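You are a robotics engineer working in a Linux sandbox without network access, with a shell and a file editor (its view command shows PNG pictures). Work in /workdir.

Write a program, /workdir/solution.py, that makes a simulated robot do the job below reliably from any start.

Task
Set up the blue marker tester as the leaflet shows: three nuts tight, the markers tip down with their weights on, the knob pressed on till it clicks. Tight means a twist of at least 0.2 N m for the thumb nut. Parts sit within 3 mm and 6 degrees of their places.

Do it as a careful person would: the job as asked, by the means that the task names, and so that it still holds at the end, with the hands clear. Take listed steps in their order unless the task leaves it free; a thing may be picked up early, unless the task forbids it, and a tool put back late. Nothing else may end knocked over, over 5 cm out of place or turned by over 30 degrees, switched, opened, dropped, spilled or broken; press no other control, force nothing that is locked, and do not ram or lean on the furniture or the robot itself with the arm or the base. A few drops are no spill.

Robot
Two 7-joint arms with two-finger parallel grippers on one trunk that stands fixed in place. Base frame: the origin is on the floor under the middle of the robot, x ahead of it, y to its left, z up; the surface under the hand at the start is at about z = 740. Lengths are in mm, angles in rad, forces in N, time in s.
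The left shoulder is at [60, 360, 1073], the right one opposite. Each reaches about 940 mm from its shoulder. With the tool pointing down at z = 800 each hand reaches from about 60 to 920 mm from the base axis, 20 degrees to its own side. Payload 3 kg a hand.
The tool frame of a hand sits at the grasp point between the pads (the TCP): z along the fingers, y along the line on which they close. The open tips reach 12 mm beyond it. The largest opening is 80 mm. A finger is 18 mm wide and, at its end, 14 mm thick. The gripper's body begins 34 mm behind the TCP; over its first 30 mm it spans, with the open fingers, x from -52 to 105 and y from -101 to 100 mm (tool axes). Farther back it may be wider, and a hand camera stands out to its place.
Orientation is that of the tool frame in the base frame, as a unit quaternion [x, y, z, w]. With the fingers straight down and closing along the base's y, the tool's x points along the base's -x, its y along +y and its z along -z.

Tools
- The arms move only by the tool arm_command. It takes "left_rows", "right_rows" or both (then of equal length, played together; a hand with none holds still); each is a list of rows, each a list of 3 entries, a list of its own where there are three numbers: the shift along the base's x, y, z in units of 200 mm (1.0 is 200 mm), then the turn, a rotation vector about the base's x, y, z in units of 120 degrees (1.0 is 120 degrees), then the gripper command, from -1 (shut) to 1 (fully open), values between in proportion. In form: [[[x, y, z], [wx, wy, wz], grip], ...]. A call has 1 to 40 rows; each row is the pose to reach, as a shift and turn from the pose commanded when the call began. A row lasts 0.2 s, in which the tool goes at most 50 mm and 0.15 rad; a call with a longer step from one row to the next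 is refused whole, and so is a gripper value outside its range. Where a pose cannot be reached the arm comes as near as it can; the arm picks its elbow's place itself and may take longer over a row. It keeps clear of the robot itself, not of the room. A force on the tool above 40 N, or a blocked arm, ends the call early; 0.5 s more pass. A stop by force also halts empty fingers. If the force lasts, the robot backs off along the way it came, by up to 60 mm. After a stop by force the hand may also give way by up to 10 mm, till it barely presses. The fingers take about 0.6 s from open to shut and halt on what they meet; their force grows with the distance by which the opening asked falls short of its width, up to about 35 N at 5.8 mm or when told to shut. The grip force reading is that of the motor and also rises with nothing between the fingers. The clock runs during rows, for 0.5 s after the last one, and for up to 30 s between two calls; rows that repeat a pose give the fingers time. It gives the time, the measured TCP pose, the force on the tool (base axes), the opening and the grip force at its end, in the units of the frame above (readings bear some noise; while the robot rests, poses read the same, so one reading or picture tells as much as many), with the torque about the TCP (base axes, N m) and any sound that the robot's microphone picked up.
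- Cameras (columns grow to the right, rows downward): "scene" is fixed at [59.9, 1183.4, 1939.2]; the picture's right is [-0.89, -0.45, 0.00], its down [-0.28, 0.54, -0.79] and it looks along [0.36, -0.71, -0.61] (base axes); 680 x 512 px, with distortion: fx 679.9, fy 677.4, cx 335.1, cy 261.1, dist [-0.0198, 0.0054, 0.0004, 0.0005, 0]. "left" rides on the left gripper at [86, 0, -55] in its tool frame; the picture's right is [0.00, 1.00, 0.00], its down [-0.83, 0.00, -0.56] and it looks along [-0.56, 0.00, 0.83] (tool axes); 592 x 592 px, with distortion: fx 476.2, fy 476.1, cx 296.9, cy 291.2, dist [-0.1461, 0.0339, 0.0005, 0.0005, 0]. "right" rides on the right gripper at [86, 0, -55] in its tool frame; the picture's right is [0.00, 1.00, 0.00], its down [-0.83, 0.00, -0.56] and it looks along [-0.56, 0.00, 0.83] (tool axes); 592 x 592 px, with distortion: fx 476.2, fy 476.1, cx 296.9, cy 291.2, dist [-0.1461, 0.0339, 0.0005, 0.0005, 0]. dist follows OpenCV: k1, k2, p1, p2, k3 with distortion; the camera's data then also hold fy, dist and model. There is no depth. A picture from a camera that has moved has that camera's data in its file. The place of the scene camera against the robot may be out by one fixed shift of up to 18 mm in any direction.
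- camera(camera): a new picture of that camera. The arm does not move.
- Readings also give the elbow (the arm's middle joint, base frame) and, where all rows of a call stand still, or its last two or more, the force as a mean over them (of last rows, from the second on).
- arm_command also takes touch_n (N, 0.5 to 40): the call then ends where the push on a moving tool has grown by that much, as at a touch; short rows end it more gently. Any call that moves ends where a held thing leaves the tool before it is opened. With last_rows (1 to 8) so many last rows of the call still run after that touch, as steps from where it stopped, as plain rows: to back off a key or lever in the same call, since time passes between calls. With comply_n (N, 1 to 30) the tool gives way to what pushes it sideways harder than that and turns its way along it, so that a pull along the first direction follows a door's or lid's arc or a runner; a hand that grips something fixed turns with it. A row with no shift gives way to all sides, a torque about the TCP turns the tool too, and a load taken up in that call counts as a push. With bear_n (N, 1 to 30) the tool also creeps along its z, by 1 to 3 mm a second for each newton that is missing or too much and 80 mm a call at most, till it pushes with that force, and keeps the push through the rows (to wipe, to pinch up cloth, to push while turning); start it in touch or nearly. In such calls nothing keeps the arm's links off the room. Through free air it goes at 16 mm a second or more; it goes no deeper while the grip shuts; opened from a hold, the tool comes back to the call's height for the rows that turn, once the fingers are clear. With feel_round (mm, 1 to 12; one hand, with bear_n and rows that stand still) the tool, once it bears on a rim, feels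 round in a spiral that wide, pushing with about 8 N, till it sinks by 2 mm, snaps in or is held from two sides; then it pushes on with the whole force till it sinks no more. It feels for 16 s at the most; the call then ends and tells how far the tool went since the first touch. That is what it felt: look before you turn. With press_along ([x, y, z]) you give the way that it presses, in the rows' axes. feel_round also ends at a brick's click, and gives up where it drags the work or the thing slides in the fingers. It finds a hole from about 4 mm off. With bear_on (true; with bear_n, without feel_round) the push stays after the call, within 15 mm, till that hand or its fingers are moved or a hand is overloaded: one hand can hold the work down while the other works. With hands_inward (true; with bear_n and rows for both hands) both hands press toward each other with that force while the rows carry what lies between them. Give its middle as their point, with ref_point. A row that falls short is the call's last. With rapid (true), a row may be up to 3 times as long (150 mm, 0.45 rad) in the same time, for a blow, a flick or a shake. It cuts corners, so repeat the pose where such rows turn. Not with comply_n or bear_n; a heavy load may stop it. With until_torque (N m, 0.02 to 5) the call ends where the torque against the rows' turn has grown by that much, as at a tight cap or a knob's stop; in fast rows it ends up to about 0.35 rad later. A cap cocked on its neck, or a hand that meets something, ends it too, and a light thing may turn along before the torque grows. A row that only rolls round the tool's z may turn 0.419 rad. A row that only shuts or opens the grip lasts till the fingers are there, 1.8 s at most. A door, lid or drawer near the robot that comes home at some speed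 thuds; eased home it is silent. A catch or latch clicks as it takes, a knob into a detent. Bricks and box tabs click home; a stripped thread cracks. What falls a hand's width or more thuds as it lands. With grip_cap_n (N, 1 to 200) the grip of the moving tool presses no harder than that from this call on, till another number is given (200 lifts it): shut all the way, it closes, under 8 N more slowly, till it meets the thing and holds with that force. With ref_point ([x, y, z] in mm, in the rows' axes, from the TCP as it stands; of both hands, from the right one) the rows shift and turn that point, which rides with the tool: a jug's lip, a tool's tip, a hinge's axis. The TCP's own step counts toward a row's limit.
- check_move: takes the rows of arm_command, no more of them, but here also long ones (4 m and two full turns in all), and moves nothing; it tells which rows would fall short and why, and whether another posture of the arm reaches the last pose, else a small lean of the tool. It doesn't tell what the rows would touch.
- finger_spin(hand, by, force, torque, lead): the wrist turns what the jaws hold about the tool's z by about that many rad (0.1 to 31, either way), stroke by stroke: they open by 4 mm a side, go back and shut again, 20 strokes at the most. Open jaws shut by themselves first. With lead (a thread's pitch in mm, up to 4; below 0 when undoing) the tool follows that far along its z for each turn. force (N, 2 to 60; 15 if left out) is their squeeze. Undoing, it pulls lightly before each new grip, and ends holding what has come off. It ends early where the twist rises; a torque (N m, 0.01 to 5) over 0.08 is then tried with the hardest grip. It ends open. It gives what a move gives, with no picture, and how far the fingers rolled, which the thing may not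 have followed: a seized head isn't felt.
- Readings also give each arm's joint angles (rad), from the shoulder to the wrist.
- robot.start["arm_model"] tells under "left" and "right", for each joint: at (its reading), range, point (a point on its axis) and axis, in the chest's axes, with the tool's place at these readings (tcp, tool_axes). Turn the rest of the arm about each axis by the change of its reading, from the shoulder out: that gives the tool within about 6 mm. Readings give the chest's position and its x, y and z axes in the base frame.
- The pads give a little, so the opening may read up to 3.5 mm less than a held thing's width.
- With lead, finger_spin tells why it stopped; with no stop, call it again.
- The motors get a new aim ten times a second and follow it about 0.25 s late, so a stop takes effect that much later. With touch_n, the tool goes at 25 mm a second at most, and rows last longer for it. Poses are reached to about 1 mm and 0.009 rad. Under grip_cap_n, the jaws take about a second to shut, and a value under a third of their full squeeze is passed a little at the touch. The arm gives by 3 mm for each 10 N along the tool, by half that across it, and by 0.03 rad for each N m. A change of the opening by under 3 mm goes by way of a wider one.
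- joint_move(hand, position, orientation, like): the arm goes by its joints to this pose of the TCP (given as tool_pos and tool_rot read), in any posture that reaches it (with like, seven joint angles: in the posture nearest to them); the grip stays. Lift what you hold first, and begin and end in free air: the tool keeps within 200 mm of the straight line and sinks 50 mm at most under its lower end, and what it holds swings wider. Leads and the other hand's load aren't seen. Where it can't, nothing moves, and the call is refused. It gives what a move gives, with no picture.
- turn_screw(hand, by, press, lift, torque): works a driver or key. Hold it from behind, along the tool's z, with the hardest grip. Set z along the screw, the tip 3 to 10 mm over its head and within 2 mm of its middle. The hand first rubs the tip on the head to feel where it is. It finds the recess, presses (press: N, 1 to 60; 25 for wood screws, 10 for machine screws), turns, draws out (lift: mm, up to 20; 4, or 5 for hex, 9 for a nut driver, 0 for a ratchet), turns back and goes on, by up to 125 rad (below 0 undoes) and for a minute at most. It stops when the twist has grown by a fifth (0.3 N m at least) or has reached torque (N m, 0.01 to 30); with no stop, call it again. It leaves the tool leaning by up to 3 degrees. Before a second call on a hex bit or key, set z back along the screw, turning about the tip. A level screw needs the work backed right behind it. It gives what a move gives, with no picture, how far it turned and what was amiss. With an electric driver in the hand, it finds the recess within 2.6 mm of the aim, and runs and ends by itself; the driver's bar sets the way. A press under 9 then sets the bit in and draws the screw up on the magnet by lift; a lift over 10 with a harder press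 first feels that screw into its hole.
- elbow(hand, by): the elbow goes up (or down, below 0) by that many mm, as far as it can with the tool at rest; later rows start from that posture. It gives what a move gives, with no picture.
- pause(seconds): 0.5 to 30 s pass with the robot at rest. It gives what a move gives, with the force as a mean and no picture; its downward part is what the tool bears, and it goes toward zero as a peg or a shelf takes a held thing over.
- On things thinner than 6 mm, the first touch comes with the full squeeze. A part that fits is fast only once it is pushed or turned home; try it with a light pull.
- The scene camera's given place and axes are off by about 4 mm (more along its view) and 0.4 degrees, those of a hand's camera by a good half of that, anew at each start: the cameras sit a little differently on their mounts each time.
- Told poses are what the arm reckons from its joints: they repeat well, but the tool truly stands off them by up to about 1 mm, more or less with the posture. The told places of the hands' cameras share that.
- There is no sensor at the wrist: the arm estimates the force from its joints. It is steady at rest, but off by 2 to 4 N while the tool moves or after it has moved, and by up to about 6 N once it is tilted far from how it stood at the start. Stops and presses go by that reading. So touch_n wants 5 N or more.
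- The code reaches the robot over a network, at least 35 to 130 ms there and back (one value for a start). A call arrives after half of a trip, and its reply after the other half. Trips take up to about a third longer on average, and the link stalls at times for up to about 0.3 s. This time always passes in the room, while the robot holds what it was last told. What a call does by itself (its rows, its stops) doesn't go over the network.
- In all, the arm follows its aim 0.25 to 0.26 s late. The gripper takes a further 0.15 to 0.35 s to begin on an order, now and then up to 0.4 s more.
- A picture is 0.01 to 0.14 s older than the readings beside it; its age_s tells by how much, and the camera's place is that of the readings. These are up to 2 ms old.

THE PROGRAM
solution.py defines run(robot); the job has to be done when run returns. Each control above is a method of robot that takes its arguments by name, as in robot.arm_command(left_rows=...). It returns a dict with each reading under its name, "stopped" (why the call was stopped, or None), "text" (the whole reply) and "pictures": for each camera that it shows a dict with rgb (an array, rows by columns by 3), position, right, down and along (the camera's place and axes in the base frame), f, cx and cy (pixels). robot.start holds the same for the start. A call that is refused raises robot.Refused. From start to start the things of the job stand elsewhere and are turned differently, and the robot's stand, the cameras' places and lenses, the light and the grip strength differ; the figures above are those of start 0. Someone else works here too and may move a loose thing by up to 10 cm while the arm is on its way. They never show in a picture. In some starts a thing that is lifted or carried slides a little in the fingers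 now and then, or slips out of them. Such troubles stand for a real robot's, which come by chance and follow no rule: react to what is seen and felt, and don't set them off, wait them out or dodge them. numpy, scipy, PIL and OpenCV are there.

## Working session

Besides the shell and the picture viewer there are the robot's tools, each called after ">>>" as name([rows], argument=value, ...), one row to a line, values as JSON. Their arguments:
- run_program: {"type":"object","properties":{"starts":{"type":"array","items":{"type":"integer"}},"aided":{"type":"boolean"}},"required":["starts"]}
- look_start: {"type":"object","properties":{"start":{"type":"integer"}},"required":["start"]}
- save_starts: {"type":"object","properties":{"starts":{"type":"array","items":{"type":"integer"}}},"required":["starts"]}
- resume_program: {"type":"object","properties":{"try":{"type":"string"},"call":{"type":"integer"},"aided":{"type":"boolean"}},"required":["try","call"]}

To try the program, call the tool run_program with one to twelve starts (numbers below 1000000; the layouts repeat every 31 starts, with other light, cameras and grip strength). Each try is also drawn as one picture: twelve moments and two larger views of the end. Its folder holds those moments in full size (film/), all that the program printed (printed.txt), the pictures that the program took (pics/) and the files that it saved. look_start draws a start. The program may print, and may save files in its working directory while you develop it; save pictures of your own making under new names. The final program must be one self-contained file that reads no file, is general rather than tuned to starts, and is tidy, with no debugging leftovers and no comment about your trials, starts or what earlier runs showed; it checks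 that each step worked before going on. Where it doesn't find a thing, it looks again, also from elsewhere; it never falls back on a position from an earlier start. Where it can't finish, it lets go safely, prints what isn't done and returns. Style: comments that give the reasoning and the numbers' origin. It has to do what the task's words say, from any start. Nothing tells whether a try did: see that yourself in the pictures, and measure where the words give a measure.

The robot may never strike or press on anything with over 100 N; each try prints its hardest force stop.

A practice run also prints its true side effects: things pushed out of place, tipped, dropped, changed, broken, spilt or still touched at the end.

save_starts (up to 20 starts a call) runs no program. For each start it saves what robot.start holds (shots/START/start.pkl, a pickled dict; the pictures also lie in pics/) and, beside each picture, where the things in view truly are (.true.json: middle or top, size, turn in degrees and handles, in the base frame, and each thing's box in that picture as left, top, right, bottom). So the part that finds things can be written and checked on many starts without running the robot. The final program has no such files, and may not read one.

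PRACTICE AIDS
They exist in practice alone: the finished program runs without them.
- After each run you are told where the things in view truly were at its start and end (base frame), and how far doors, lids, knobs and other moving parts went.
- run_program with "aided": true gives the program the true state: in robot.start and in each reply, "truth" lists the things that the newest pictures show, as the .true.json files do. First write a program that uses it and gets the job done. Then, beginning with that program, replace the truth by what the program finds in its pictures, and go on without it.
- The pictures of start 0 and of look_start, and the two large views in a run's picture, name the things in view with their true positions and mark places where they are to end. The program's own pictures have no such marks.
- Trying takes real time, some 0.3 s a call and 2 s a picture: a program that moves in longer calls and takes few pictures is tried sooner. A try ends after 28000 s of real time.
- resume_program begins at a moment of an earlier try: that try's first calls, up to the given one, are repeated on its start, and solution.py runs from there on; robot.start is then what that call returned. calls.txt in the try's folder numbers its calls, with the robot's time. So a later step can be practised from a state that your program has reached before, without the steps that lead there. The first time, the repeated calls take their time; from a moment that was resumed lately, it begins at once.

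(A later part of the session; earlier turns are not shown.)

```bash
cd /workdir && ls -la && cat build.sh && wc -l src/* foot.py
```

```text
total 97136
drwxr-xr-x 10 agent agent     4096 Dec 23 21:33 .
drwxr-xr-x 22 root  root      4096 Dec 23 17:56 ..
drwx------  3 agent agent     4096 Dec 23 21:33 .config
drwxr-xr-x  3 agent agent     4096 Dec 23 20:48 bak
-rw-r--r--  1 agent agent 49649830 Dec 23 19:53 big.pkl
-rwxr-xr-x  1 agent agent      257 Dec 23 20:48 build.sh
-rw-r--r--  1 agent agent     3862 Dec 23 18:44 collect.py
-rw-r--r--  1 agent agent     1813 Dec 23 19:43 dev.py
-rw-r--r--  1 agent agent     3081 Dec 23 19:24 dv.py
-rw-r--r--  1 agent agent     5469 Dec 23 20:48 foot.py
-rw-r--r--  1 agent agent     2144 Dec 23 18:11 lib0.py
-rw-r--r--  1 agent agent     2877 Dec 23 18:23 lib1.py
-rw-r--r--  1 agent agent    10425 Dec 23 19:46 mounts0.pkl
drwxr-xr-x  2 agent agent     4096 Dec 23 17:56 pics
drwxr-xr-x 56 agent agent     4096 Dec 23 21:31 runs
drwxr-xr-x 33 agent agent     4096 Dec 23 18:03 shots
-rw-r--r--  1 agent agent     4240 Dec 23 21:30 solution.py
drwxr-xr-x  2 agent agent     4096 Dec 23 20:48 src
drwxr-xr-x  3 agent agent     4096 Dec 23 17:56 start0
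-rw-r--r--  1 agent agent      751 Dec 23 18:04 tab.py
drwxr-xr-x  2 agent agent     4096 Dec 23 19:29 v
-rw-r--r--  1 agent agent 49712647 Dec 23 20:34 worlds.pkl
#!/bin/sh
# ./build.sh -> with the logging footer; ./build.sh final -> without
cd /workdir
cat src/s*.py > solution.py
[ "$1" = final ] || cat foot.py >> solution.py
python -c "import ast;ast.parse(open('/workdir/solution.py').read())" && wc -l solution.py
   191 src/s1_shapes.py
   190 src/s2_vision.py
   164 src/s3_kit.py
   139 src/s4_world.py
   221 src/s5_search.py
   326 src/s6_plan.py
   189 src/s7_arm.py
   224 src/s8_scene.py
   283 src/s9_job.py
    80 foot.py
  2007 total
```

```bash
cd /workdir && cat src/s1_shapes.py src/s3_kit.py
```

```text
import contextlib
import copy
import functools
import itertools
import re
from dataclasses import dataclass

import cv2
import numpy as np
from scipy.spatial.transform import Rotation

UP = np.array([0.0, 0.0, 1.0])


def unit(v):
    v = np.asarray(v, float)
    return v / np.maximum(np.linalg.norm(v, axis=-1, keepdims=True), 1e-9)


def turn(vector):
    return Rotation.from_rotvec(vector).as_matrix()


def turn_vector(matrix):
    return Rotation.from_matrix(matrix).as_rotvec()


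def about_z(degrees):
    return turn(UP * np.radians(degrees))


def swing_vector(start, end):
    """The shortest turn that takes the direction start to the direction end."""
    axis = np.cross(start, end)
    size = np.linalg.norm(axis)
    if size < 1e-9:
        return np.zeros(3) if np.dot(start, end) > 0 else np.array([np.pi, 0, 0])
    return axis / size * np.arctan2(size, np.dot(start, end))


def swing(start, end):
    return turn(swing_vector(start, end))


def degrees_between(a, b):
    return np.degrees(np.arccos(np.clip(np.dot(a, b), -1, 1)))


class Pose:
    """A place p and axes R. Poses chain with @, and a pose called on points carries them along."""

    def __init__(self, p=(0, 0, 0), R=np.eye(3)):
        self.p, self.R = np.array(p, float), np.array(R, float)

    def __matmul__(self, other):
        return Pose(self(other.p), self.R @ other.R)

    def __call__(self, points):
        return np.asarray(points, float) @ self.R.T + self.p

    def inverse(self):
        return Pose(-self.p @ self.R, self.R.T)

    def shifted(self, by):
        return Pose(self.p + by, self.R)

    def at_height(self, z):
        return Pose([self.p[0], self.p[1], z], self.R)

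    @property
    def axis(self):
        return self.R[:, 2]

    @property
    def tilt(self):
        return degrees_between(self.axis, UP)

    @property
    def yaw(self):
        return np.degrees(np.arctan2(self.R[1, 0], self.R[0, 0]))


# ---------------------------------------------------------------- shapes

class Lathe:
    """A turned body, given by its outline: (radius, height) from the bottom, outward, up and back in."""

    def __init__(self, outline, at=(0, 0, 0), cut=False):
        self.outline, self.at, self.cut = np.array(outline, float), np.array(at, float), cut
        self.low, self.radius = self.outline[:, 1].min(), self.outline[:, 0].max()
        cells = np.round((self.outline - [0, self.low]) * 10).astype(np.int32) + [0, 4]
        self.section = np.zeros((cells[:, 1].max() + 5, cells[:, 0].max() + 5), np.uint8)
        cv2.fillPoly(self.section, [cells], 1)
        # A skin of 0.2 mm counts as air, so that a body doesn't hide the edges that lie on it.
        self.section = (cv2.dilate if cut else cv2.erode)(self.section, np.ones((5, 5), np.uint8)) > 0

    def holds(self, points):
        q = points - self.at
        row = np.clip((q[..., 2] - self.low) * 10 + 4.5, 0, self.section.shape[0] - 1).astype(int)
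        col = np.minimum(np.hypot(q[..., 0], q[..., 1]) * 10 + 0.5, self.section.shape[1] - 1).astype(int)
        return self.section[row, col]

    def edges(self, eye, step):
        """Points and directions of the rims, and of the lines along which the eye grazes the sides."""
        eye = eye - self.at
        found = []
        for r, h in self.outline[self.outline[:, 0] > 0]:
            a = np.linspace(0, 2 * np.pi, max(8, int(2 * np.pi * r / step)), endpoint=False)
            c, s, zero = np.cos(a), np.sin(a), 0 * a
            found.append(np.stack([r * c, r * s, zero + h, -s, c, zero], 1))
        for (r0, h0), (r1, h1) in zip(self.outline, self.outline[1:]):
            if h1 - h0 < 2.5 or self.cut:
                continue
            cosine = (r0 + (r1 - r0) / (h1 - h0) * (eye[2] - h0)) / max(np.hypot(*eye[:2]), 1e-6)
            for side in (1, -1) if abs(cosine) < 1 else ():
                a = np.arctan2(eye[1], eye[0]) + side * np.arccos(cosine)
                found.append(line([r0 * np.cos(a), r0 * np.sin(a), h0], [r1 * np.cos(a), r1 * np.sin(a), h1], step))
        return np.concatenate(found) + np.r_[self.at, 0, 0, 0]

    def skin(self, step):
        rings = []
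        for start, end in zip(self.outline, self.outline[1:]):
            for r, h in np.linspace(start, end, int(np.linalg.norm(end - start) / step) + 2):
                a = np.linspace(0, 2 * np.pi, int(2 * np.pi * r / step) + 1, endpoint=False)
                rings.append(np.stack([r * np.cos(a), r * np.sin(a), 0 * a + h], 1))
        return np.unique(np.concatenate(rings), axis=0) + self.at


class Box:
    cut = False

    def __init__(self, low, high):
        self.low, self.high = np.array(low, float), np.array(high, float)

    def holds(self, points):
        return np.all((points > self.low + 0.2) & (points < self.high - 0.2), axis=-1)

    def edges(self, eye, step):
        corners = np.array(list(itertools.product(*zip(self.low, self.high))))
        return np.concatenate([line(a, b, step) for a, b in itertools.combinations(corners, 2)
                               if np.count_nonzero(a != b) == 1])

    def skin(self, step):
        sides = [np.linspace(a, b, int((b - a) / step) + 2) for a, b in zip(self.low, self.high)]
        points = np.stack(np.meshgrid(*sides), -1).reshape(-1, 3)
        return points[np.any((points == self.low) | (points == self.high), axis=1)]


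def line(start, end, step):
    start, end = np.array(start, float), np.array(end, float)
    count = max(1, round(np.linalg.norm(end - start) / step))
    points = start + np.outer((np.arange(count) + 0.5) / count, end - start)
    return np.c_[points, np.tile(unit(end - start), (count, 1))]


class Shape:
    """Bodies that make up one thing. step is the spacing of the points along its edges."""
    SIGHT = np.array([0.7, 1.5, 3, 5, 8, 12, 17, 23, 30, 40, 55])

    def __init__(self, *bodies, step=2.0):
        self.bodies, self.step = bodies, step

    def holds(self, points):
        inside = np.zeros(points.shape[:-1], bool)
        for body in self.bodies:
            inside = inside & ~body.holds(points) if body.cut else inside | body.holds(points)
        return inside

    def hides(self, points, eye):
        return self.holds(points[:, None] + unit(eye - points)[:, None] * self.SIGHT[:, None]).any(1)

    def edges(self, pose, eye, coarse=1):
        """The edges that the eye sees, as points and directions in the base frame."""
        eye = pose.inverse()(eye)
        found = np.concatenate([body.edges(eye, self.step * coarse) for body in self.bodies])
        found = found[~self.hides(found[:, :3], eye)]
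        return pose(found[:, :3]), found[:, 3:] @ pose.R.T

    @functools.cache
    def skin(self, step):
        return np.concatenate([body.skin(step) for body in self.bodies if not body.cut])

    def aspects(self):
        """A turned shape's edges as seen from 0, 10, ... 180 degrees off its axis, padded to one length,
        and which entries count."""
        eyes = [350 * np.array([np.sin(a), 0, np.cos(a)]) for a in np.radians(np.arange(0, 181, 10))]
        seen = [np.hstack(self.edges(Pose(), eye, coarse=1.7)) for eye in eyes]
        length = max(map(len, seen))
        return (np.array([np.resize(edges, (length, 6)) for edges in seen]),
                np.array([np.arange(length) < len(edges) for edges in seen]))


# ---------------------------------------------------------------- the kit

# All sizes are in mm, measured on the kit with the hand cameras. A part's origin is its middle, and
# its z points up once it is fitted.
TABLE = 740.0


@dataclass(eq=False)
class Kind:
    name: str
    shape: Shape
    count: int = 1
    tone: str = 'grey'
    width: float = 0       # across the place where it is gripped
    zone: tuple = (0, 0)   # the heights between which it can be gripped
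    lean: float = 20       # degrees by which the hand may lean while it is fitted
    turned: bool = True    # the same from all sides
    two_ended: bool = False

    def bottom(self):
        return self.shape.skin(4)[:, 2].min()

    def top(self):
        return self.shape.skin(4)[:, 2].max()

    def size(self):
        return np.linalg.norm(self.shape.skin(4), axis=1).max()


def pin(radius, low, high, x=0, y=0, chamfer=0):
    top = [(radius, high - chamfer), (radius - chamfer, high)] if chamfer else [(radius, high)]
    return Lathe([(0, low), (radius, low), *top, (0, high)], at=(x, y, 0))


def hole(radius, low, high, x=0, y=0):
    return Lathe([(0, low), (radius, low), (radius, high), (0, high)], at=(x, y, 0), cut=True)


# Places on the tester, from the middle of its top; x points away from the robot, y to the left.
SPINDLE, SHAFT = (0, 0), (-58, -82)
STUDS = (42, 88), (42, -88)
GUIDES = (42, 40), (42, 0), (42, -40)
SPINDLE_TOP, SHAFT_TOP, STUD_TOP = 40, 10, 90
TESTER = Kind('tester', Shape(
    Box((-79, -109, -40), (79, 109, 0)), pin(4, 0, SPINDLE_TOP, chamfer=1), pin(3, 0, SHAFT_TOP, *SHAFT),
    *(pin(4, 0, STUD_TOP, *stud, chamfer=1) for stud in STUDS),
    *(Box((80, y - 13, -40), (98, y + 13, -36)) for y in (-65, 65)),
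    *(pin(5, -36, -32, 90, y) for y in (-65, 65)), step=4), tone='blue', turned=False)

# The parts board with its pegs and the marker rack, from the middle of its top.
PILLAR_PEGS = [(50, y) for y in (-46, 0, 46)]
RACK_HOLES = [(100, y) for y in (-46, 0, 46)]
BOARD = Kind('board', Shape(
    Box((-125, -70, -10), (125, 70, 0)), Box((82, -70, 0), (118, 70, 48)),
    *(pin(radius, 0, 6, x, y) for x, radius in ((-100, 3.5), (-50, 7), (0, 7), (50, 3.5)) for y in (-46, 0, 46)),
    *(hole(9.5, 8, 48, *at) for at in RACK_HOLES), step=4), turned=False)

KNOB = Kind('knob', Shape(Lathe([(3, -9), (12.6, -9), (12.6, -6.3), (10.7, -5), (10.9, 7.5), (9.4, 9), (0, 9)])),
            tone='red', width=22, zone=(-5, 8), lean=15)
RING = Kind('ring', Shape(Lathe([(4.5, -4.3), (5.2, -5), (13.75, -5), (13.75, 5), (5.2, 5), (4.5, 4.3)])),
            tone='brown', width=27.5, zone=(-5, 5), lean=15, two_ended=True)
DISC_FACE = -5.3
DISC = Kind('disc', Shape(Lathe([(4.5, -10), (66, -10), (66, DISC_FACE), (15.6, DISC_FACE), (15.6, 9.8), (5.2, 9.8),
                                 (4.5, 9)]), step=3), width=31.2, zone=(-4, 10))
NUT = Kind('nut', Shape(Lathe([(4.3, -7.5), (8, -7.5), (8, -3.5), (13.2, -3.5), (13.2, 7.5), (5.1, 7.5), (4.3, 6.7)])),
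           count=3, tone='yellow', width=26.4, zone=(-3.5, 7.5), lean=15)
PILLAR = Kind('pillar', Shape(Lathe([(4.6, -35), (8.8, -35), (8.8, 35), (4.8, 35)])),
              count=2, width=17.8, zone=(-35, 35), lean=48, two_ended=True)
BAR = Kind('bar', Shape(Box((-18, -104, -5), (18, 104, 5)), *(hole(5.2, -5, 5, 0, y) for y in (-88, 88)),
                        *(hole(12, -5, 5, 0, y) for y in (-40, 0, 40)), step=3),
           width=36, zone=(-5, 5), lean=15, turned=False, two_ended=True)
BUSH = Kind('bush', Shape(Lathe([(8.4, -15), (11.2, -15), (11.2, 0.9), (13.9, 0.9), (13.9, 14.7), (10.1, 14.9), (8.4, 12.8)])),
            count=3, width=27.8, zone=(1, 15), lean=25)
MARKER = Kind('marker', Shape(Lathe([(0, -66), (2, -62), (5, -52), (5.3, -45), (7.9, -38), (7.9, -9), (7.9, 32),
                                     (7.9, 65.5), (0, 65.5)])), count=3, width=15.8, zone=(-38, 65), lean=48)
WEIGHT = Kind('weight', Shape(Lathe([(0, 0), (9, 0), (9, -14), (13, -14), (13, 13), (12.05, 14), (0, 14)])),
              count=3, width=26, zone=(-14, 13), lean=25)
SMALL_KINDS = KNOB, RING, NUT, BUSH, WEIGHT
PITCH = 1.25  # of the M8 threads


@dataclass(eq=False)
class Step:
    title: str
    kind: Kind
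    at: tuple          # where on the tester
    seat: float        # the height of the part's middle over the tester's top, once it is home
    mouth: float       # the height of the top of what it goes onto or into
    mate: Kind = TESTER
    colour: str = ''
    thing: object = None  # the part, once it is home
    failures: int = 0

    @property
    def depth(self):
        """From where the part meets its mate to where it is home."""
        return self.mouth - self.seat - self.kind.bottom

    @property
    def left_over(self):
        """What remains of that after a push: a nut goes 3 mm onto its thread, and is turned the rest."""
        return self.depth - 3 if self.kind is NUT else 0


def leaflet():
    """The leaflet's steps 2 to 10. It asks for the markers black, blue, red from the left."""
    hands, thirds = ('left', 'right'), ('left', 'middle', 'right')
    return [Step('the knob', KNOB, SHAFT, 9, SHAFT_TOP),
            Step('the thrust ring', RING, SPINDLE, 5, SPINDLE_TOP),
            Step('the disc', DISC, SPINDLE, 20, SPINDLE_TOP),
            Step('the nut on the spindle', NUT, SPINDLE, 37.5, SPINDLE_TOP),
            *(Step(f'the {name} pillar', PILLAR, at, 35, STUD_TOP) for name, at in zip(hands, STUDS)),
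            Step('the bar', BAR, GUIDES[1], 75, STUD_TOP),
            *(Step(f'the {name} nut', NUT, at, 87.5, STUD_TOP) for name, at in zip(hands, STUDS)),
            *(Step(f'the {name} bush', BUSH, at, 79, 80, BAR) for name, at in zip(thirds, GUIDES)),
            *(Step(f'the {colour} marker', MARKER, at, 82, 94, BUSH, colour) for colour, at in zip(('black', 'blue', 'red'), GUIDES)),
            *(Step(f'the {name} weight', WEIGHT, at, 148, 148, MARKER) for name, at in zip(thirds, GUIDES))]


# ---------------------------------------------------------------- the hand

# The hand camera's place on the hand, from the robot's description.
NOMINAL_MOUNT = Pose([86, 0, -55], np.array([[0, 1, 0], unit([-0.8277, 0, -0.5613]), unit([-0.5613, 0, 0.8277])]).T)


def finger_hulls(opening):
    """Corner points round each finger, in the tool frame."""
    sections = (9.2, 0, 14, 10), (9.2, 0, 15, -8), (11, 2, 28, -24), (13, 2, 30, -38)
    return [np.array([(x, side * (opening / 2 + y), z) for half, inner, outer, z in sections
                      for x in (-half, half) for y in (inner, outer)]) for side in (1, -1)]


class FingerLines:
    """The edges of the finger tips that the hand's own camera sees well."""
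    cut = False

    def __init__(self, opening):
        self.lines = [np.array(ends) * [1, side, 1] + [0, side * opening / 2, 0] for side in (1, -1) for ends in (
            [(9.12, 0.5, 9.16), (9.12, 8, 9.16)], [(9.12, 9.07, -4.6), (9.12, 9.07, 8.4)],
            [(9.12, 13.88, -4), (9.12, 13.88, 8.4)], [(-8.9, 1, -5.5), (-8.9, 7, -5.5)],
            [(-7, 8.28, -5.6), (7, 8.28, -5.6)])]

    def holds(self, points):
        return np.zeros(points.shape[:-1], bool)

    def edges(self, eye, step):
        return np.concatenate([line(start, end, step) for start, end in self.lines])


def true_mount(pictures, opening):
    """Each camera sits a few mm off its nominal place, too much for these fits. Where the fingers
    show in its pictures tells by how much."""
    views = [View(picture, NOMINAL_MOUNT) for picture in pictures]
    fingers = Shape(FingerLines(opening), step=1.0)
    starts = [Pose(shift) for shift in itertools.product(np.arange(-7.5, 8, 2.5), repeat=3)]
    rough = max((fit(fingers, start, views[:1], [3, 3, 3, 0.2, 0.02, 0.2], (8, 5, 3)) for start in starts),
                key=lambda found: found[1])[0]
    pose, score = fit(fingers, Pose(rough.p), views, [3, 3, 3, 0.2, 0.02, 0.2])
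    return pose.inverse() @ NOMINAL_MOUNT, score
```

```bash
cd /workdir && cat src/s2_vision.py src/s4_world.py
```

```text
# ---------------------------------------------------------------- pictures

FAINT = 0.028  # a step of this share of the brightness per pixel counts as half an edge
GRAINY = 2.5   # as does one of this many times the picture's median slope, which is its grain
WAYS = 8       # edge directions that are told apart

# Colours are read as log(red / green), log(blue / green), which shade leaves alone. The mat, the
# commonest colour in view, serves as grey card against each camera's cast: it lies this far from grey.
MAT_CHROMA = np.array([-0.17, -0.08])
# Hue (degrees), its tolerance and the least saturation, in that same plane.
TONES = {'yellow': (-80, 15, 0.3), 'brown': (-48, 17, 0.3), 'red': (0, 28, 0.35), 'blue': (118, 35, 0.18)}


def disc_kernel(radius):
    y, x = np.ogrid[-int(radius):int(radius) + 1, -int(radius):int(radius) + 1]
    return (np.hypot(x, y) <= radius).astype(np.uint8)


def grown(image, radius):
    return cv2.dilate(image.astype(np.uint8) if image.dtype == bool else image, disc_kernel(radius)).astype(image.dtype)


def chroma_of(rgb):
    logs = np.log(cv2.GaussianBlur(rgb.astype(np.float32), (0, 0), 1.2) + 3)
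    return logs[..., [0, 2]] - logs[..., [1]]


def colour_cast(pictures):
    """What grey looks like to a camera, from the commonest greenish colour in its pictures."""
    chroma = np.concatenate([chroma_of(picture['rgb'])[::4, ::4].reshape(-1, 2) for picture in pictures])
    counts, reds, blues = np.histogram2d(*chroma.T, bins=50, range=[(-0.55, -0.05), (-0.35, 0.15)])
    row, col = np.unravel_index(np.argmax(cv2.GaussianBlur(counts, (0, 0), 1.5)), counts.shape)
    return np.array([reds[row], blues[col]]) + 0.005 - MAT_CHROMA


def way_index(normals):
    return np.round(np.arctan2(normals[..., 1], normals[..., 0]) * WAYS / np.pi).astype(int) % WAYS


class View:
    """A picture with its camera (x right, y down, z along the view). blind: groups of points whose
    hulls block the view, as the fingers do."""

    def __init__(self, picture, camera, cast=(0, 0), blind=()):
        self.camera, self.cast = camera, np.float32(cast)
        self.focal = np.array([picture['f'], picture.get('fy', picture['f'])])
        self.middle = np.array([picture['cx'], picture['cy']])
        self.lens = np.array(picture.get('dist', np.zeros(5)), float)
        self.rgb = cv2.GaussianBlur(picture['rgb'].astype(np.float32), (0, 0), 0.7)
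        self.grain = np.median(np.linalg.norm(self.rgb[::3, 2:] - self.rgb[::3, :-2], axis=2)) / 2
        self.usable = np.zeros(self.rgb.shape[:2], bool)
        self.usable[4:-4, 4:-4] = True
        for points in blind:
            self.usable &= ~grown(self.hull(points), 3)

    @property
    def eye(self):
        return self.camera.p

    def closer(self, centre, reach, density=1.4):
        """The part within reach mm of a point, as a view of its own with that many pixels to the mm."""
        zoom = density * np.linalg.norm(centre - self.eye) / self.focal[0]
        half = int(reach * density)
        corner = np.c_[zoom * np.eye(2), half - zoom * self.project(centre)]
        part = View.__new__(View)
        part.camera, part.cast, part.lens = self.camera, self.cast, self.lens
        part.grain = self.grain * min(zoom, 1 / zoom)
        part.focal, part.middle = self.focal * zoom, corner @ np.r_[self.middle, 1]
        smooth = cv2.GaussianBlur(self.rgb, (0, 0), 0.7 * np.sqrt(max(zoom ** -2 - 1, 0.01)))
        part.rgb = cv2.warpAffine(smooth, corner, (2 * half, 2 * half), borderMode=cv2.BORDER_REPLICATE)
        part.usable = cv2.warpAffine(self.usable.astype(np.uint8), corner, (2 * half, 2 * half)) > 0
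        part.usable[[0, -1]] = part.usable[:, [0, -1]] = False
        return part

    def project(self, points):
        q = (np.asarray(points, float) - self.eye) @ self.camera.R
        xy = np.clip(q[..., :2] / np.maximum(q[..., 2:], 1.0), -1.5, 1.5)
        x, y = xy[..., 0], xy[..., 1]
        k1, k2, p1, p2, k3 = self.lens
        r2 = x * x + y * y
        radial = 1 + r2 * (k1 + r2 * (k2 + r2 * k3))
        return np.stack([x * radial + 2 * p1 * x * y + p2 * (r2 + 2 * x * x),
                         y * radial + 2 * p2 * x * y + p1 * (r2 + 2 * y * y)], -1) * self.focal + self.middle

    def pixel(self, image, uv):
        """The image's values at the nearest pixels; the border stands for all that lies outside."""
        col = np.clip(uv[..., 0] + 0.5, 0, image.shape[1] - 1).astype(int)
        row = np.clip(uv[..., 1] + 0.5, 0, image.shape[0] - 1).astype(int)
        return image[row, col]

    def shows(self, points):
        return self.pixel(self.usable, self.project(points))

    def hull(self, points):
        mask = np.zeros(self.usable.shape, np.uint8)
        return cv2.fillConvexPoly(mask, cv2.convexHull(self.project(points).round().astype(np.int32)), 1) > 0

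    def normals(self, points, ways, uv):
        return unit(self.project(points + 0.1 * ways) - uv)[..., ::-1] * [1, -1]

    def outline(self, shape, pose, cover=None):
        """The shape's edge points that this picture can show, their pixels, and the normals there."""
        points, ways = shape.edges(pose, self.eye)
        uv = self.project(points)
        shown = self.pixel(self.usable, uv)
        if cover is not None:
            shown &= ~cover.hides(points, self.eye)
        return points[shown], uv[shown], self.normals(points, ways, uv)[shown]

    def chroma(self):
        return chroma_of(self.rgb) - self.cast

    def tone(self, name):
        """Which pixels have this colour."""
        if name == 'mat':
            return np.linalg.norm(self.chroma - MAT_CHROMA, axis=2) < 0.07
        saturation = np.linalg.norm(self.chroma, axis=2)
        if name == 'grey':
            return (saturation < 0.2) & ~self.tone('mat')
        hue, tolerance, least = TONES[name]
        hues = np.degrees(np.arctan2(self.chroma[..., 1], self.chroma[..., 0]))
        return (np.abs(hues - hue) < tolerance) & (saturation > least)

    def sharpness(self, slope, level):
        return slope ** 2 / (slope ** 2 + (FAINT * (level + 15)) ** 2 + (GRAINY * self.grain) ** 2)

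    def crests(self):
        """Per pixel, how clear an edge runs through it, and the angle of its normal."""
        level = cv2.blur(self.rgb.mean(2), (9, 9))
        gx, gy = (cv2.Sobel(self.rgb, cv2.CV_32F, *order) / 8 for order in ((1, 0), (0, 1)))
        xx, xy, yy = (gx * gx).sum(2), (gx * gy).sum(2), (gy * gy).sum(2)
        slope, angle = np.sqrt(np.hypot(xx - yy, 2 * xy)), 0.5 * np.arctan2(2 * xy, xx - yy)
        rows, cols = np.indices(slope.shape, np.float32)
        beside = [cv2.remap(slope, cols + k * np.cos(angle), rows + k * np.sin(angle), cv2.INTER_LINEAR) for k in (-1, 1)]
        return self.sharpness(slope, level) * (slope >= np.maximum(*beside)), angle

    def nearest_edges(self, uv, normals, reach):
        """How far along each normal the best edge lies (pixels), and how clear it is (0 to 1)."""
        offsets = np.arange(-np.ceil(reach) - 1.5, np.ceil(reach) + 1.6, 0.5)
        at = (uv[:, None] + normals[:, None] * offsets[:, None]).astype(np.float32)
        along = (normals[:, None, ::-1] * [1, -1]).astype(np.float32)
        strips = [cv2.remap(self.rgb, at + k * along, None, cv2.INTER_LINEAR) for k in (-1, 0, 1)]
        profile = sum(strips) / 3
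        level = profile.mean((1, 2))[:, None]
        slope = np.linalg.norm(profile[:, 2:] - profile[:, :-2], axis=2)
        crosswise = np.linalg.norm(strips[2] - strips[0], axis=2)[:, 2:-2] / 2
        before, peak, after = slope[:, :-2], slope[:, 1:-1], slope[:, 2:]
        place = offsets[2:-2] + 0.25 * (after - before) / np.maximum(2 * peak - before - after, 1e-6)
        clear = self.sharpness(np.maximum(peak - 1.5 * crosswise, 0), level) * ((peak >= before) & (peak > after))
        best = np.argmax(clear * (peak / (level + 15) + 0.3) * np.exp(-(offsets[2:-2] / reach) ** 2), axis=1)
        rows = np.arange(len(uv))
        return np.clip(place[rows, best], -reach - 1, reach + 1), clear[rows, best]


def motion(view, points, uv, normals, centre):
    """How far the points' pixels move along their normals for small shifts of, and turns about, the centre."""
    shift = np.stack([((view.project(points + 0.01 * e) - uv) * normals).sum(1) * 100 for e in np.eye(3)], 1)
    return np.c_[shift, np.cross(points - centre, shift)]


def fit(shape, pose, views, doubt, reaches=(4, 3, 2, 1.5, 1.5), cover=None, axes=np.eye(3)):
    """Moves the shape till its edges lie on those of the pictures. doubt: how far the shifts along the axes
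    (mm) and the turns about them (degrees) may be off at the outset. Gives the pose and the share of the edges found."""
    frame = np.kron(np.eye(2), axes)
    weight = frame / (np.r_[doubt[:3], np.radians(doubt[3:])] + 1e-5) ** 2 @ frame.T
    moved, score = np.zeros(6), 0.0
    for reach in reaches:
        rows = []
        for view in views:
            points, uv, normals = view.outline(shape, pose, cover)
            if len(points) >= 8:
                # Neighbouring points share their errors, so a view weighs as 30 points at the most.
                rows.append(np.c_[motion(view, points, uv, normals, pose.p), *view.nearest_edges(uv, normals, reach),
                                  np.full(len(points), min(1, 30 / len(points)))])
        if not rows:
            return pose, 0.0
        rows = np.concatenate(rows)
        slope, (gap, clear, share) = rows[:, :6], rows[:, 6:].T
        step = np.zeros(6)
        for _ in range(4):
            agree = share * clear / (1 + ((gap - slope @ step) / (0.5 * reach)) ** 2) ** 2
            step = np.linalg.solve(slope.T @ (slope * agree[:, None]) + weight, slope.T @ (gap * agree) - weight @ moved)
        moved += step
        pose = Pose(pose.p + step[:3], turn(step[3:]) @ pose.R)
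        score = np.mean(clear * np.exp(-(gap - slope @ step) ** 2))
    return pose, score


# ---------------------------------------------------------------- the map

# The table is mapped in cells of 2 mm, as far as the arms reach.
CELL, CORNER = 2.0, np.array([200.0, -800.0])
CELLS = np.stack(np.meshgrid(np.arange(CORNER[0], 1200, CELL), np.arange(CORNER[1], 800, CELL), indexing='ij'), -1)


def cell_of(points):
    at = (np.asarray(points)[..., :2] - CORNER) / CELL + 0.5
    return (np.clip(at[..., 0], 0, CELLS.shape[0] - 1).astype(int),
            np.clip(at[..., 1], 0, CELLS.shape[1] - 1).astype(int))


def raised(xy, z):
    return np.concatenate([xy, np.broadcast_to(z, xy.shape[:-1])[..., None]], -1)


@dataclass(eq=False)
class Thing:
    kind: Kind
    pose: Pose
    colour: str = ''
    lodged: bool = False  # on or in another part, not on the table
    fitted: bool = False  # at its place for good
    moves: int = 0        # how often it was set down elsewhere
    barred: tuple = ()    # grasps that failed on it

    def skin(self, step=1.5):
        return self.pose(self.kind.shape.skin(step))


class Relief:
    """The height of whatever stands on each cell."""
    SIGHT = np.r_[5:60:4, 60:260:8]

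    def __init__(self, ground, things=()):
        self.heights = ground.copy()
        for thing in things:
            points = thing.skin()
            np.maximum.at(self.heights, cell_of(points), points[:, 2].astype(np.float32))

    def at(self, points):
        return self.heights[cell_of(points)]

    def hides(self, points, eye):
        rays = points[..., None, :] + unit(eye - points)[..., None, :] * self.SIGHT[:, None]
        return np.any(self.at(rays) > rays[..., 2] + 4, axis=-1)


BARE_TABLE = np.full(CELLS.shape[:2], TABLE, np.float32)


def tone_map(views, tone, z):
    """Per cell: how many views show the point at height z, and in how many it has the tone."""
    seen, toned = np.zeros((2,) + BARE_TABLE.shape, np.float32)
    for view in views:
        uv = view.project(raised(CELLS, z))
        shown = view.pixel(view.usable, uv)
        seen += shown
        toned += shown & view.pixel(view.tone(tone), uv)
    return seen, toned


def footprint_matches(kind, inside, outside, yaws, lying=False, count=6):
    """The places and yaws at which the kind's footprint covers most of inside and its fringe most of outside."""
    reach = int(kind.size / CELL) + 8
    found = []
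    for yaw in yaws:
        R = about_z(yaw) @ turn([0, np.pi / 2 * lying, 0])
        corners = (kind.shape.skin(4) @ R.T)[:, 1::-1] / CELL + reach
        body = cv2.fillConvexPoly(np.zeros((2 * reach + 1,) * 2, np.float32),
                                  cv2.convexHull(corners.round().astype(np.int32)), 1)
        fringe = grown(body, 5) - body
        match = cv2.filter2D(inside, -1, body / body.sum()) + cv2.filter2D(outside, -1, fringe / fringe.sum())
        best = np.unravel_index(np.argmax(match), match.shape)
        found.append((match[best], Pose([*CELLS[best], 0], R)))
    return [pose for _, pose in sorted(found, key=lambda entry: -entry[0])[:count]]


FLAT = [4, 4, 0, 0, 0, 3]    # doubts of a thing that lies flat at a known height
WIDE = 8, 6, 4, 3, 2, 1.5    # reaches, in pixels, of a fit from a rough place
SEEN = 0.21                  # the score from which a thing counts as seen: chance gives up to 0.17


def find_flat(kind, views, inside, outside, yaws, cover=None):
    """The best fit of a large thing that stands flat on the table, and its score."""
    rough = footprint_matches(kind, inside, outside, yaws)
    return max((fit(kind.shape, pose.at_height(TABLE - kind.bottom), views, FLAT, WIDE, cover) for pose in rough),
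               key=lambda found: found[1])


class Group:
    """Several things that are fitted as one, round the point centre."""

    def __init__(self, things, centre):
        self.members = [(thing.kind.shape, thing.pose.shifted(-centre)) for thing in things]

    def edges(self, pose, eye):
        return map(np.concatenate, zip(*(shape.edges(pose @ place, eye) for shape, place in self.members)))


def steady(views, things, cover):
    """Cameras point about 0.2 degrees off, which is 1.5 mm from the height of a survey. Each view is
    turned till the known things lie right in it, so that the views agree about the small parts."""
    for view in views:
        off = fit(Group(things, view.eye), Pose(view.eye), [view], [0.4, 0.4, 0.4, 0.2, 0.2, 0.2], (4, 3, 2, 1.5), cover)[0]
        view.camera = Pose(view.eye) @ off.inverse() @ view.camera


def blue_maps(views):
    seen, blue = tone_map(views, 'blue', TABLE - TESTER.bottom)
    share = blue / np.maximum(seen, 1)
    return share, 1 - share


def mat_maps(views):
    """The cells that are covered by something, and those where some view shows the bare mat."""
    seen, mat = tone_map(views, 'mat', TABLE + 8)
    bare = (mat > 0.2 * seen) & (mat > 0)
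    return ((seen > 0) & ~bare).astype(np.float32), bare.astype(np.float32)


def foreign_ground(covered, bare, known, tester):
    """Heights of all that isn't part of the job: large patches that hide the mat, and what wasn't seen."""
    on_mat = cv2.fillConvexPoly(np.zeros(bare.shape, np.uint8), cv2.convexHull(cv2.findNonZero(
        cv2.morphologyEx(bare.astype(np.uint8), cv2.MORPH_OPEN, disc_kernel(12)))), 1) > 0
    other = cv2.medianBlur((bare == 0).astype(np.uint8), 9).astype(bool) & ~grown(known.heights > TABLE, 2)
    # Parts are under 45 mm across, so a patch that holds a circle of 56 mm is something else.
    cores = cv2.erode(other.astype(np.uint8), disc_kernel(14))
    other = grown(cv2.morphologyEx(cores, cv2.MORPH_CLOSE, disc_kernel(20)), 15) > 0
    # Behind the tester stand leaflets, 270 mm high, which lean back by 26 degrees: they rise by
    # 2 mm for each mm from their front edge. The other kit's pens are 160 mm high.
    behind = other & (CELLS[..., 0] > tester.p[0] + 115)
    slope = np.minimum(np.cumsum(behind, axis=0) * CELL * 2.05 + 8, 270)
    tall = np.where(behind, slope, 160)
    beside = ~on_mat & (CELLS[..., 0] < tester.p[0] + 115) & (covered > 0) | (CELLS[..., 0] < 400)
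    return (TABLE + np.where(other, np.where(beside, 40, tall), 0)).astype(np.float32)
```

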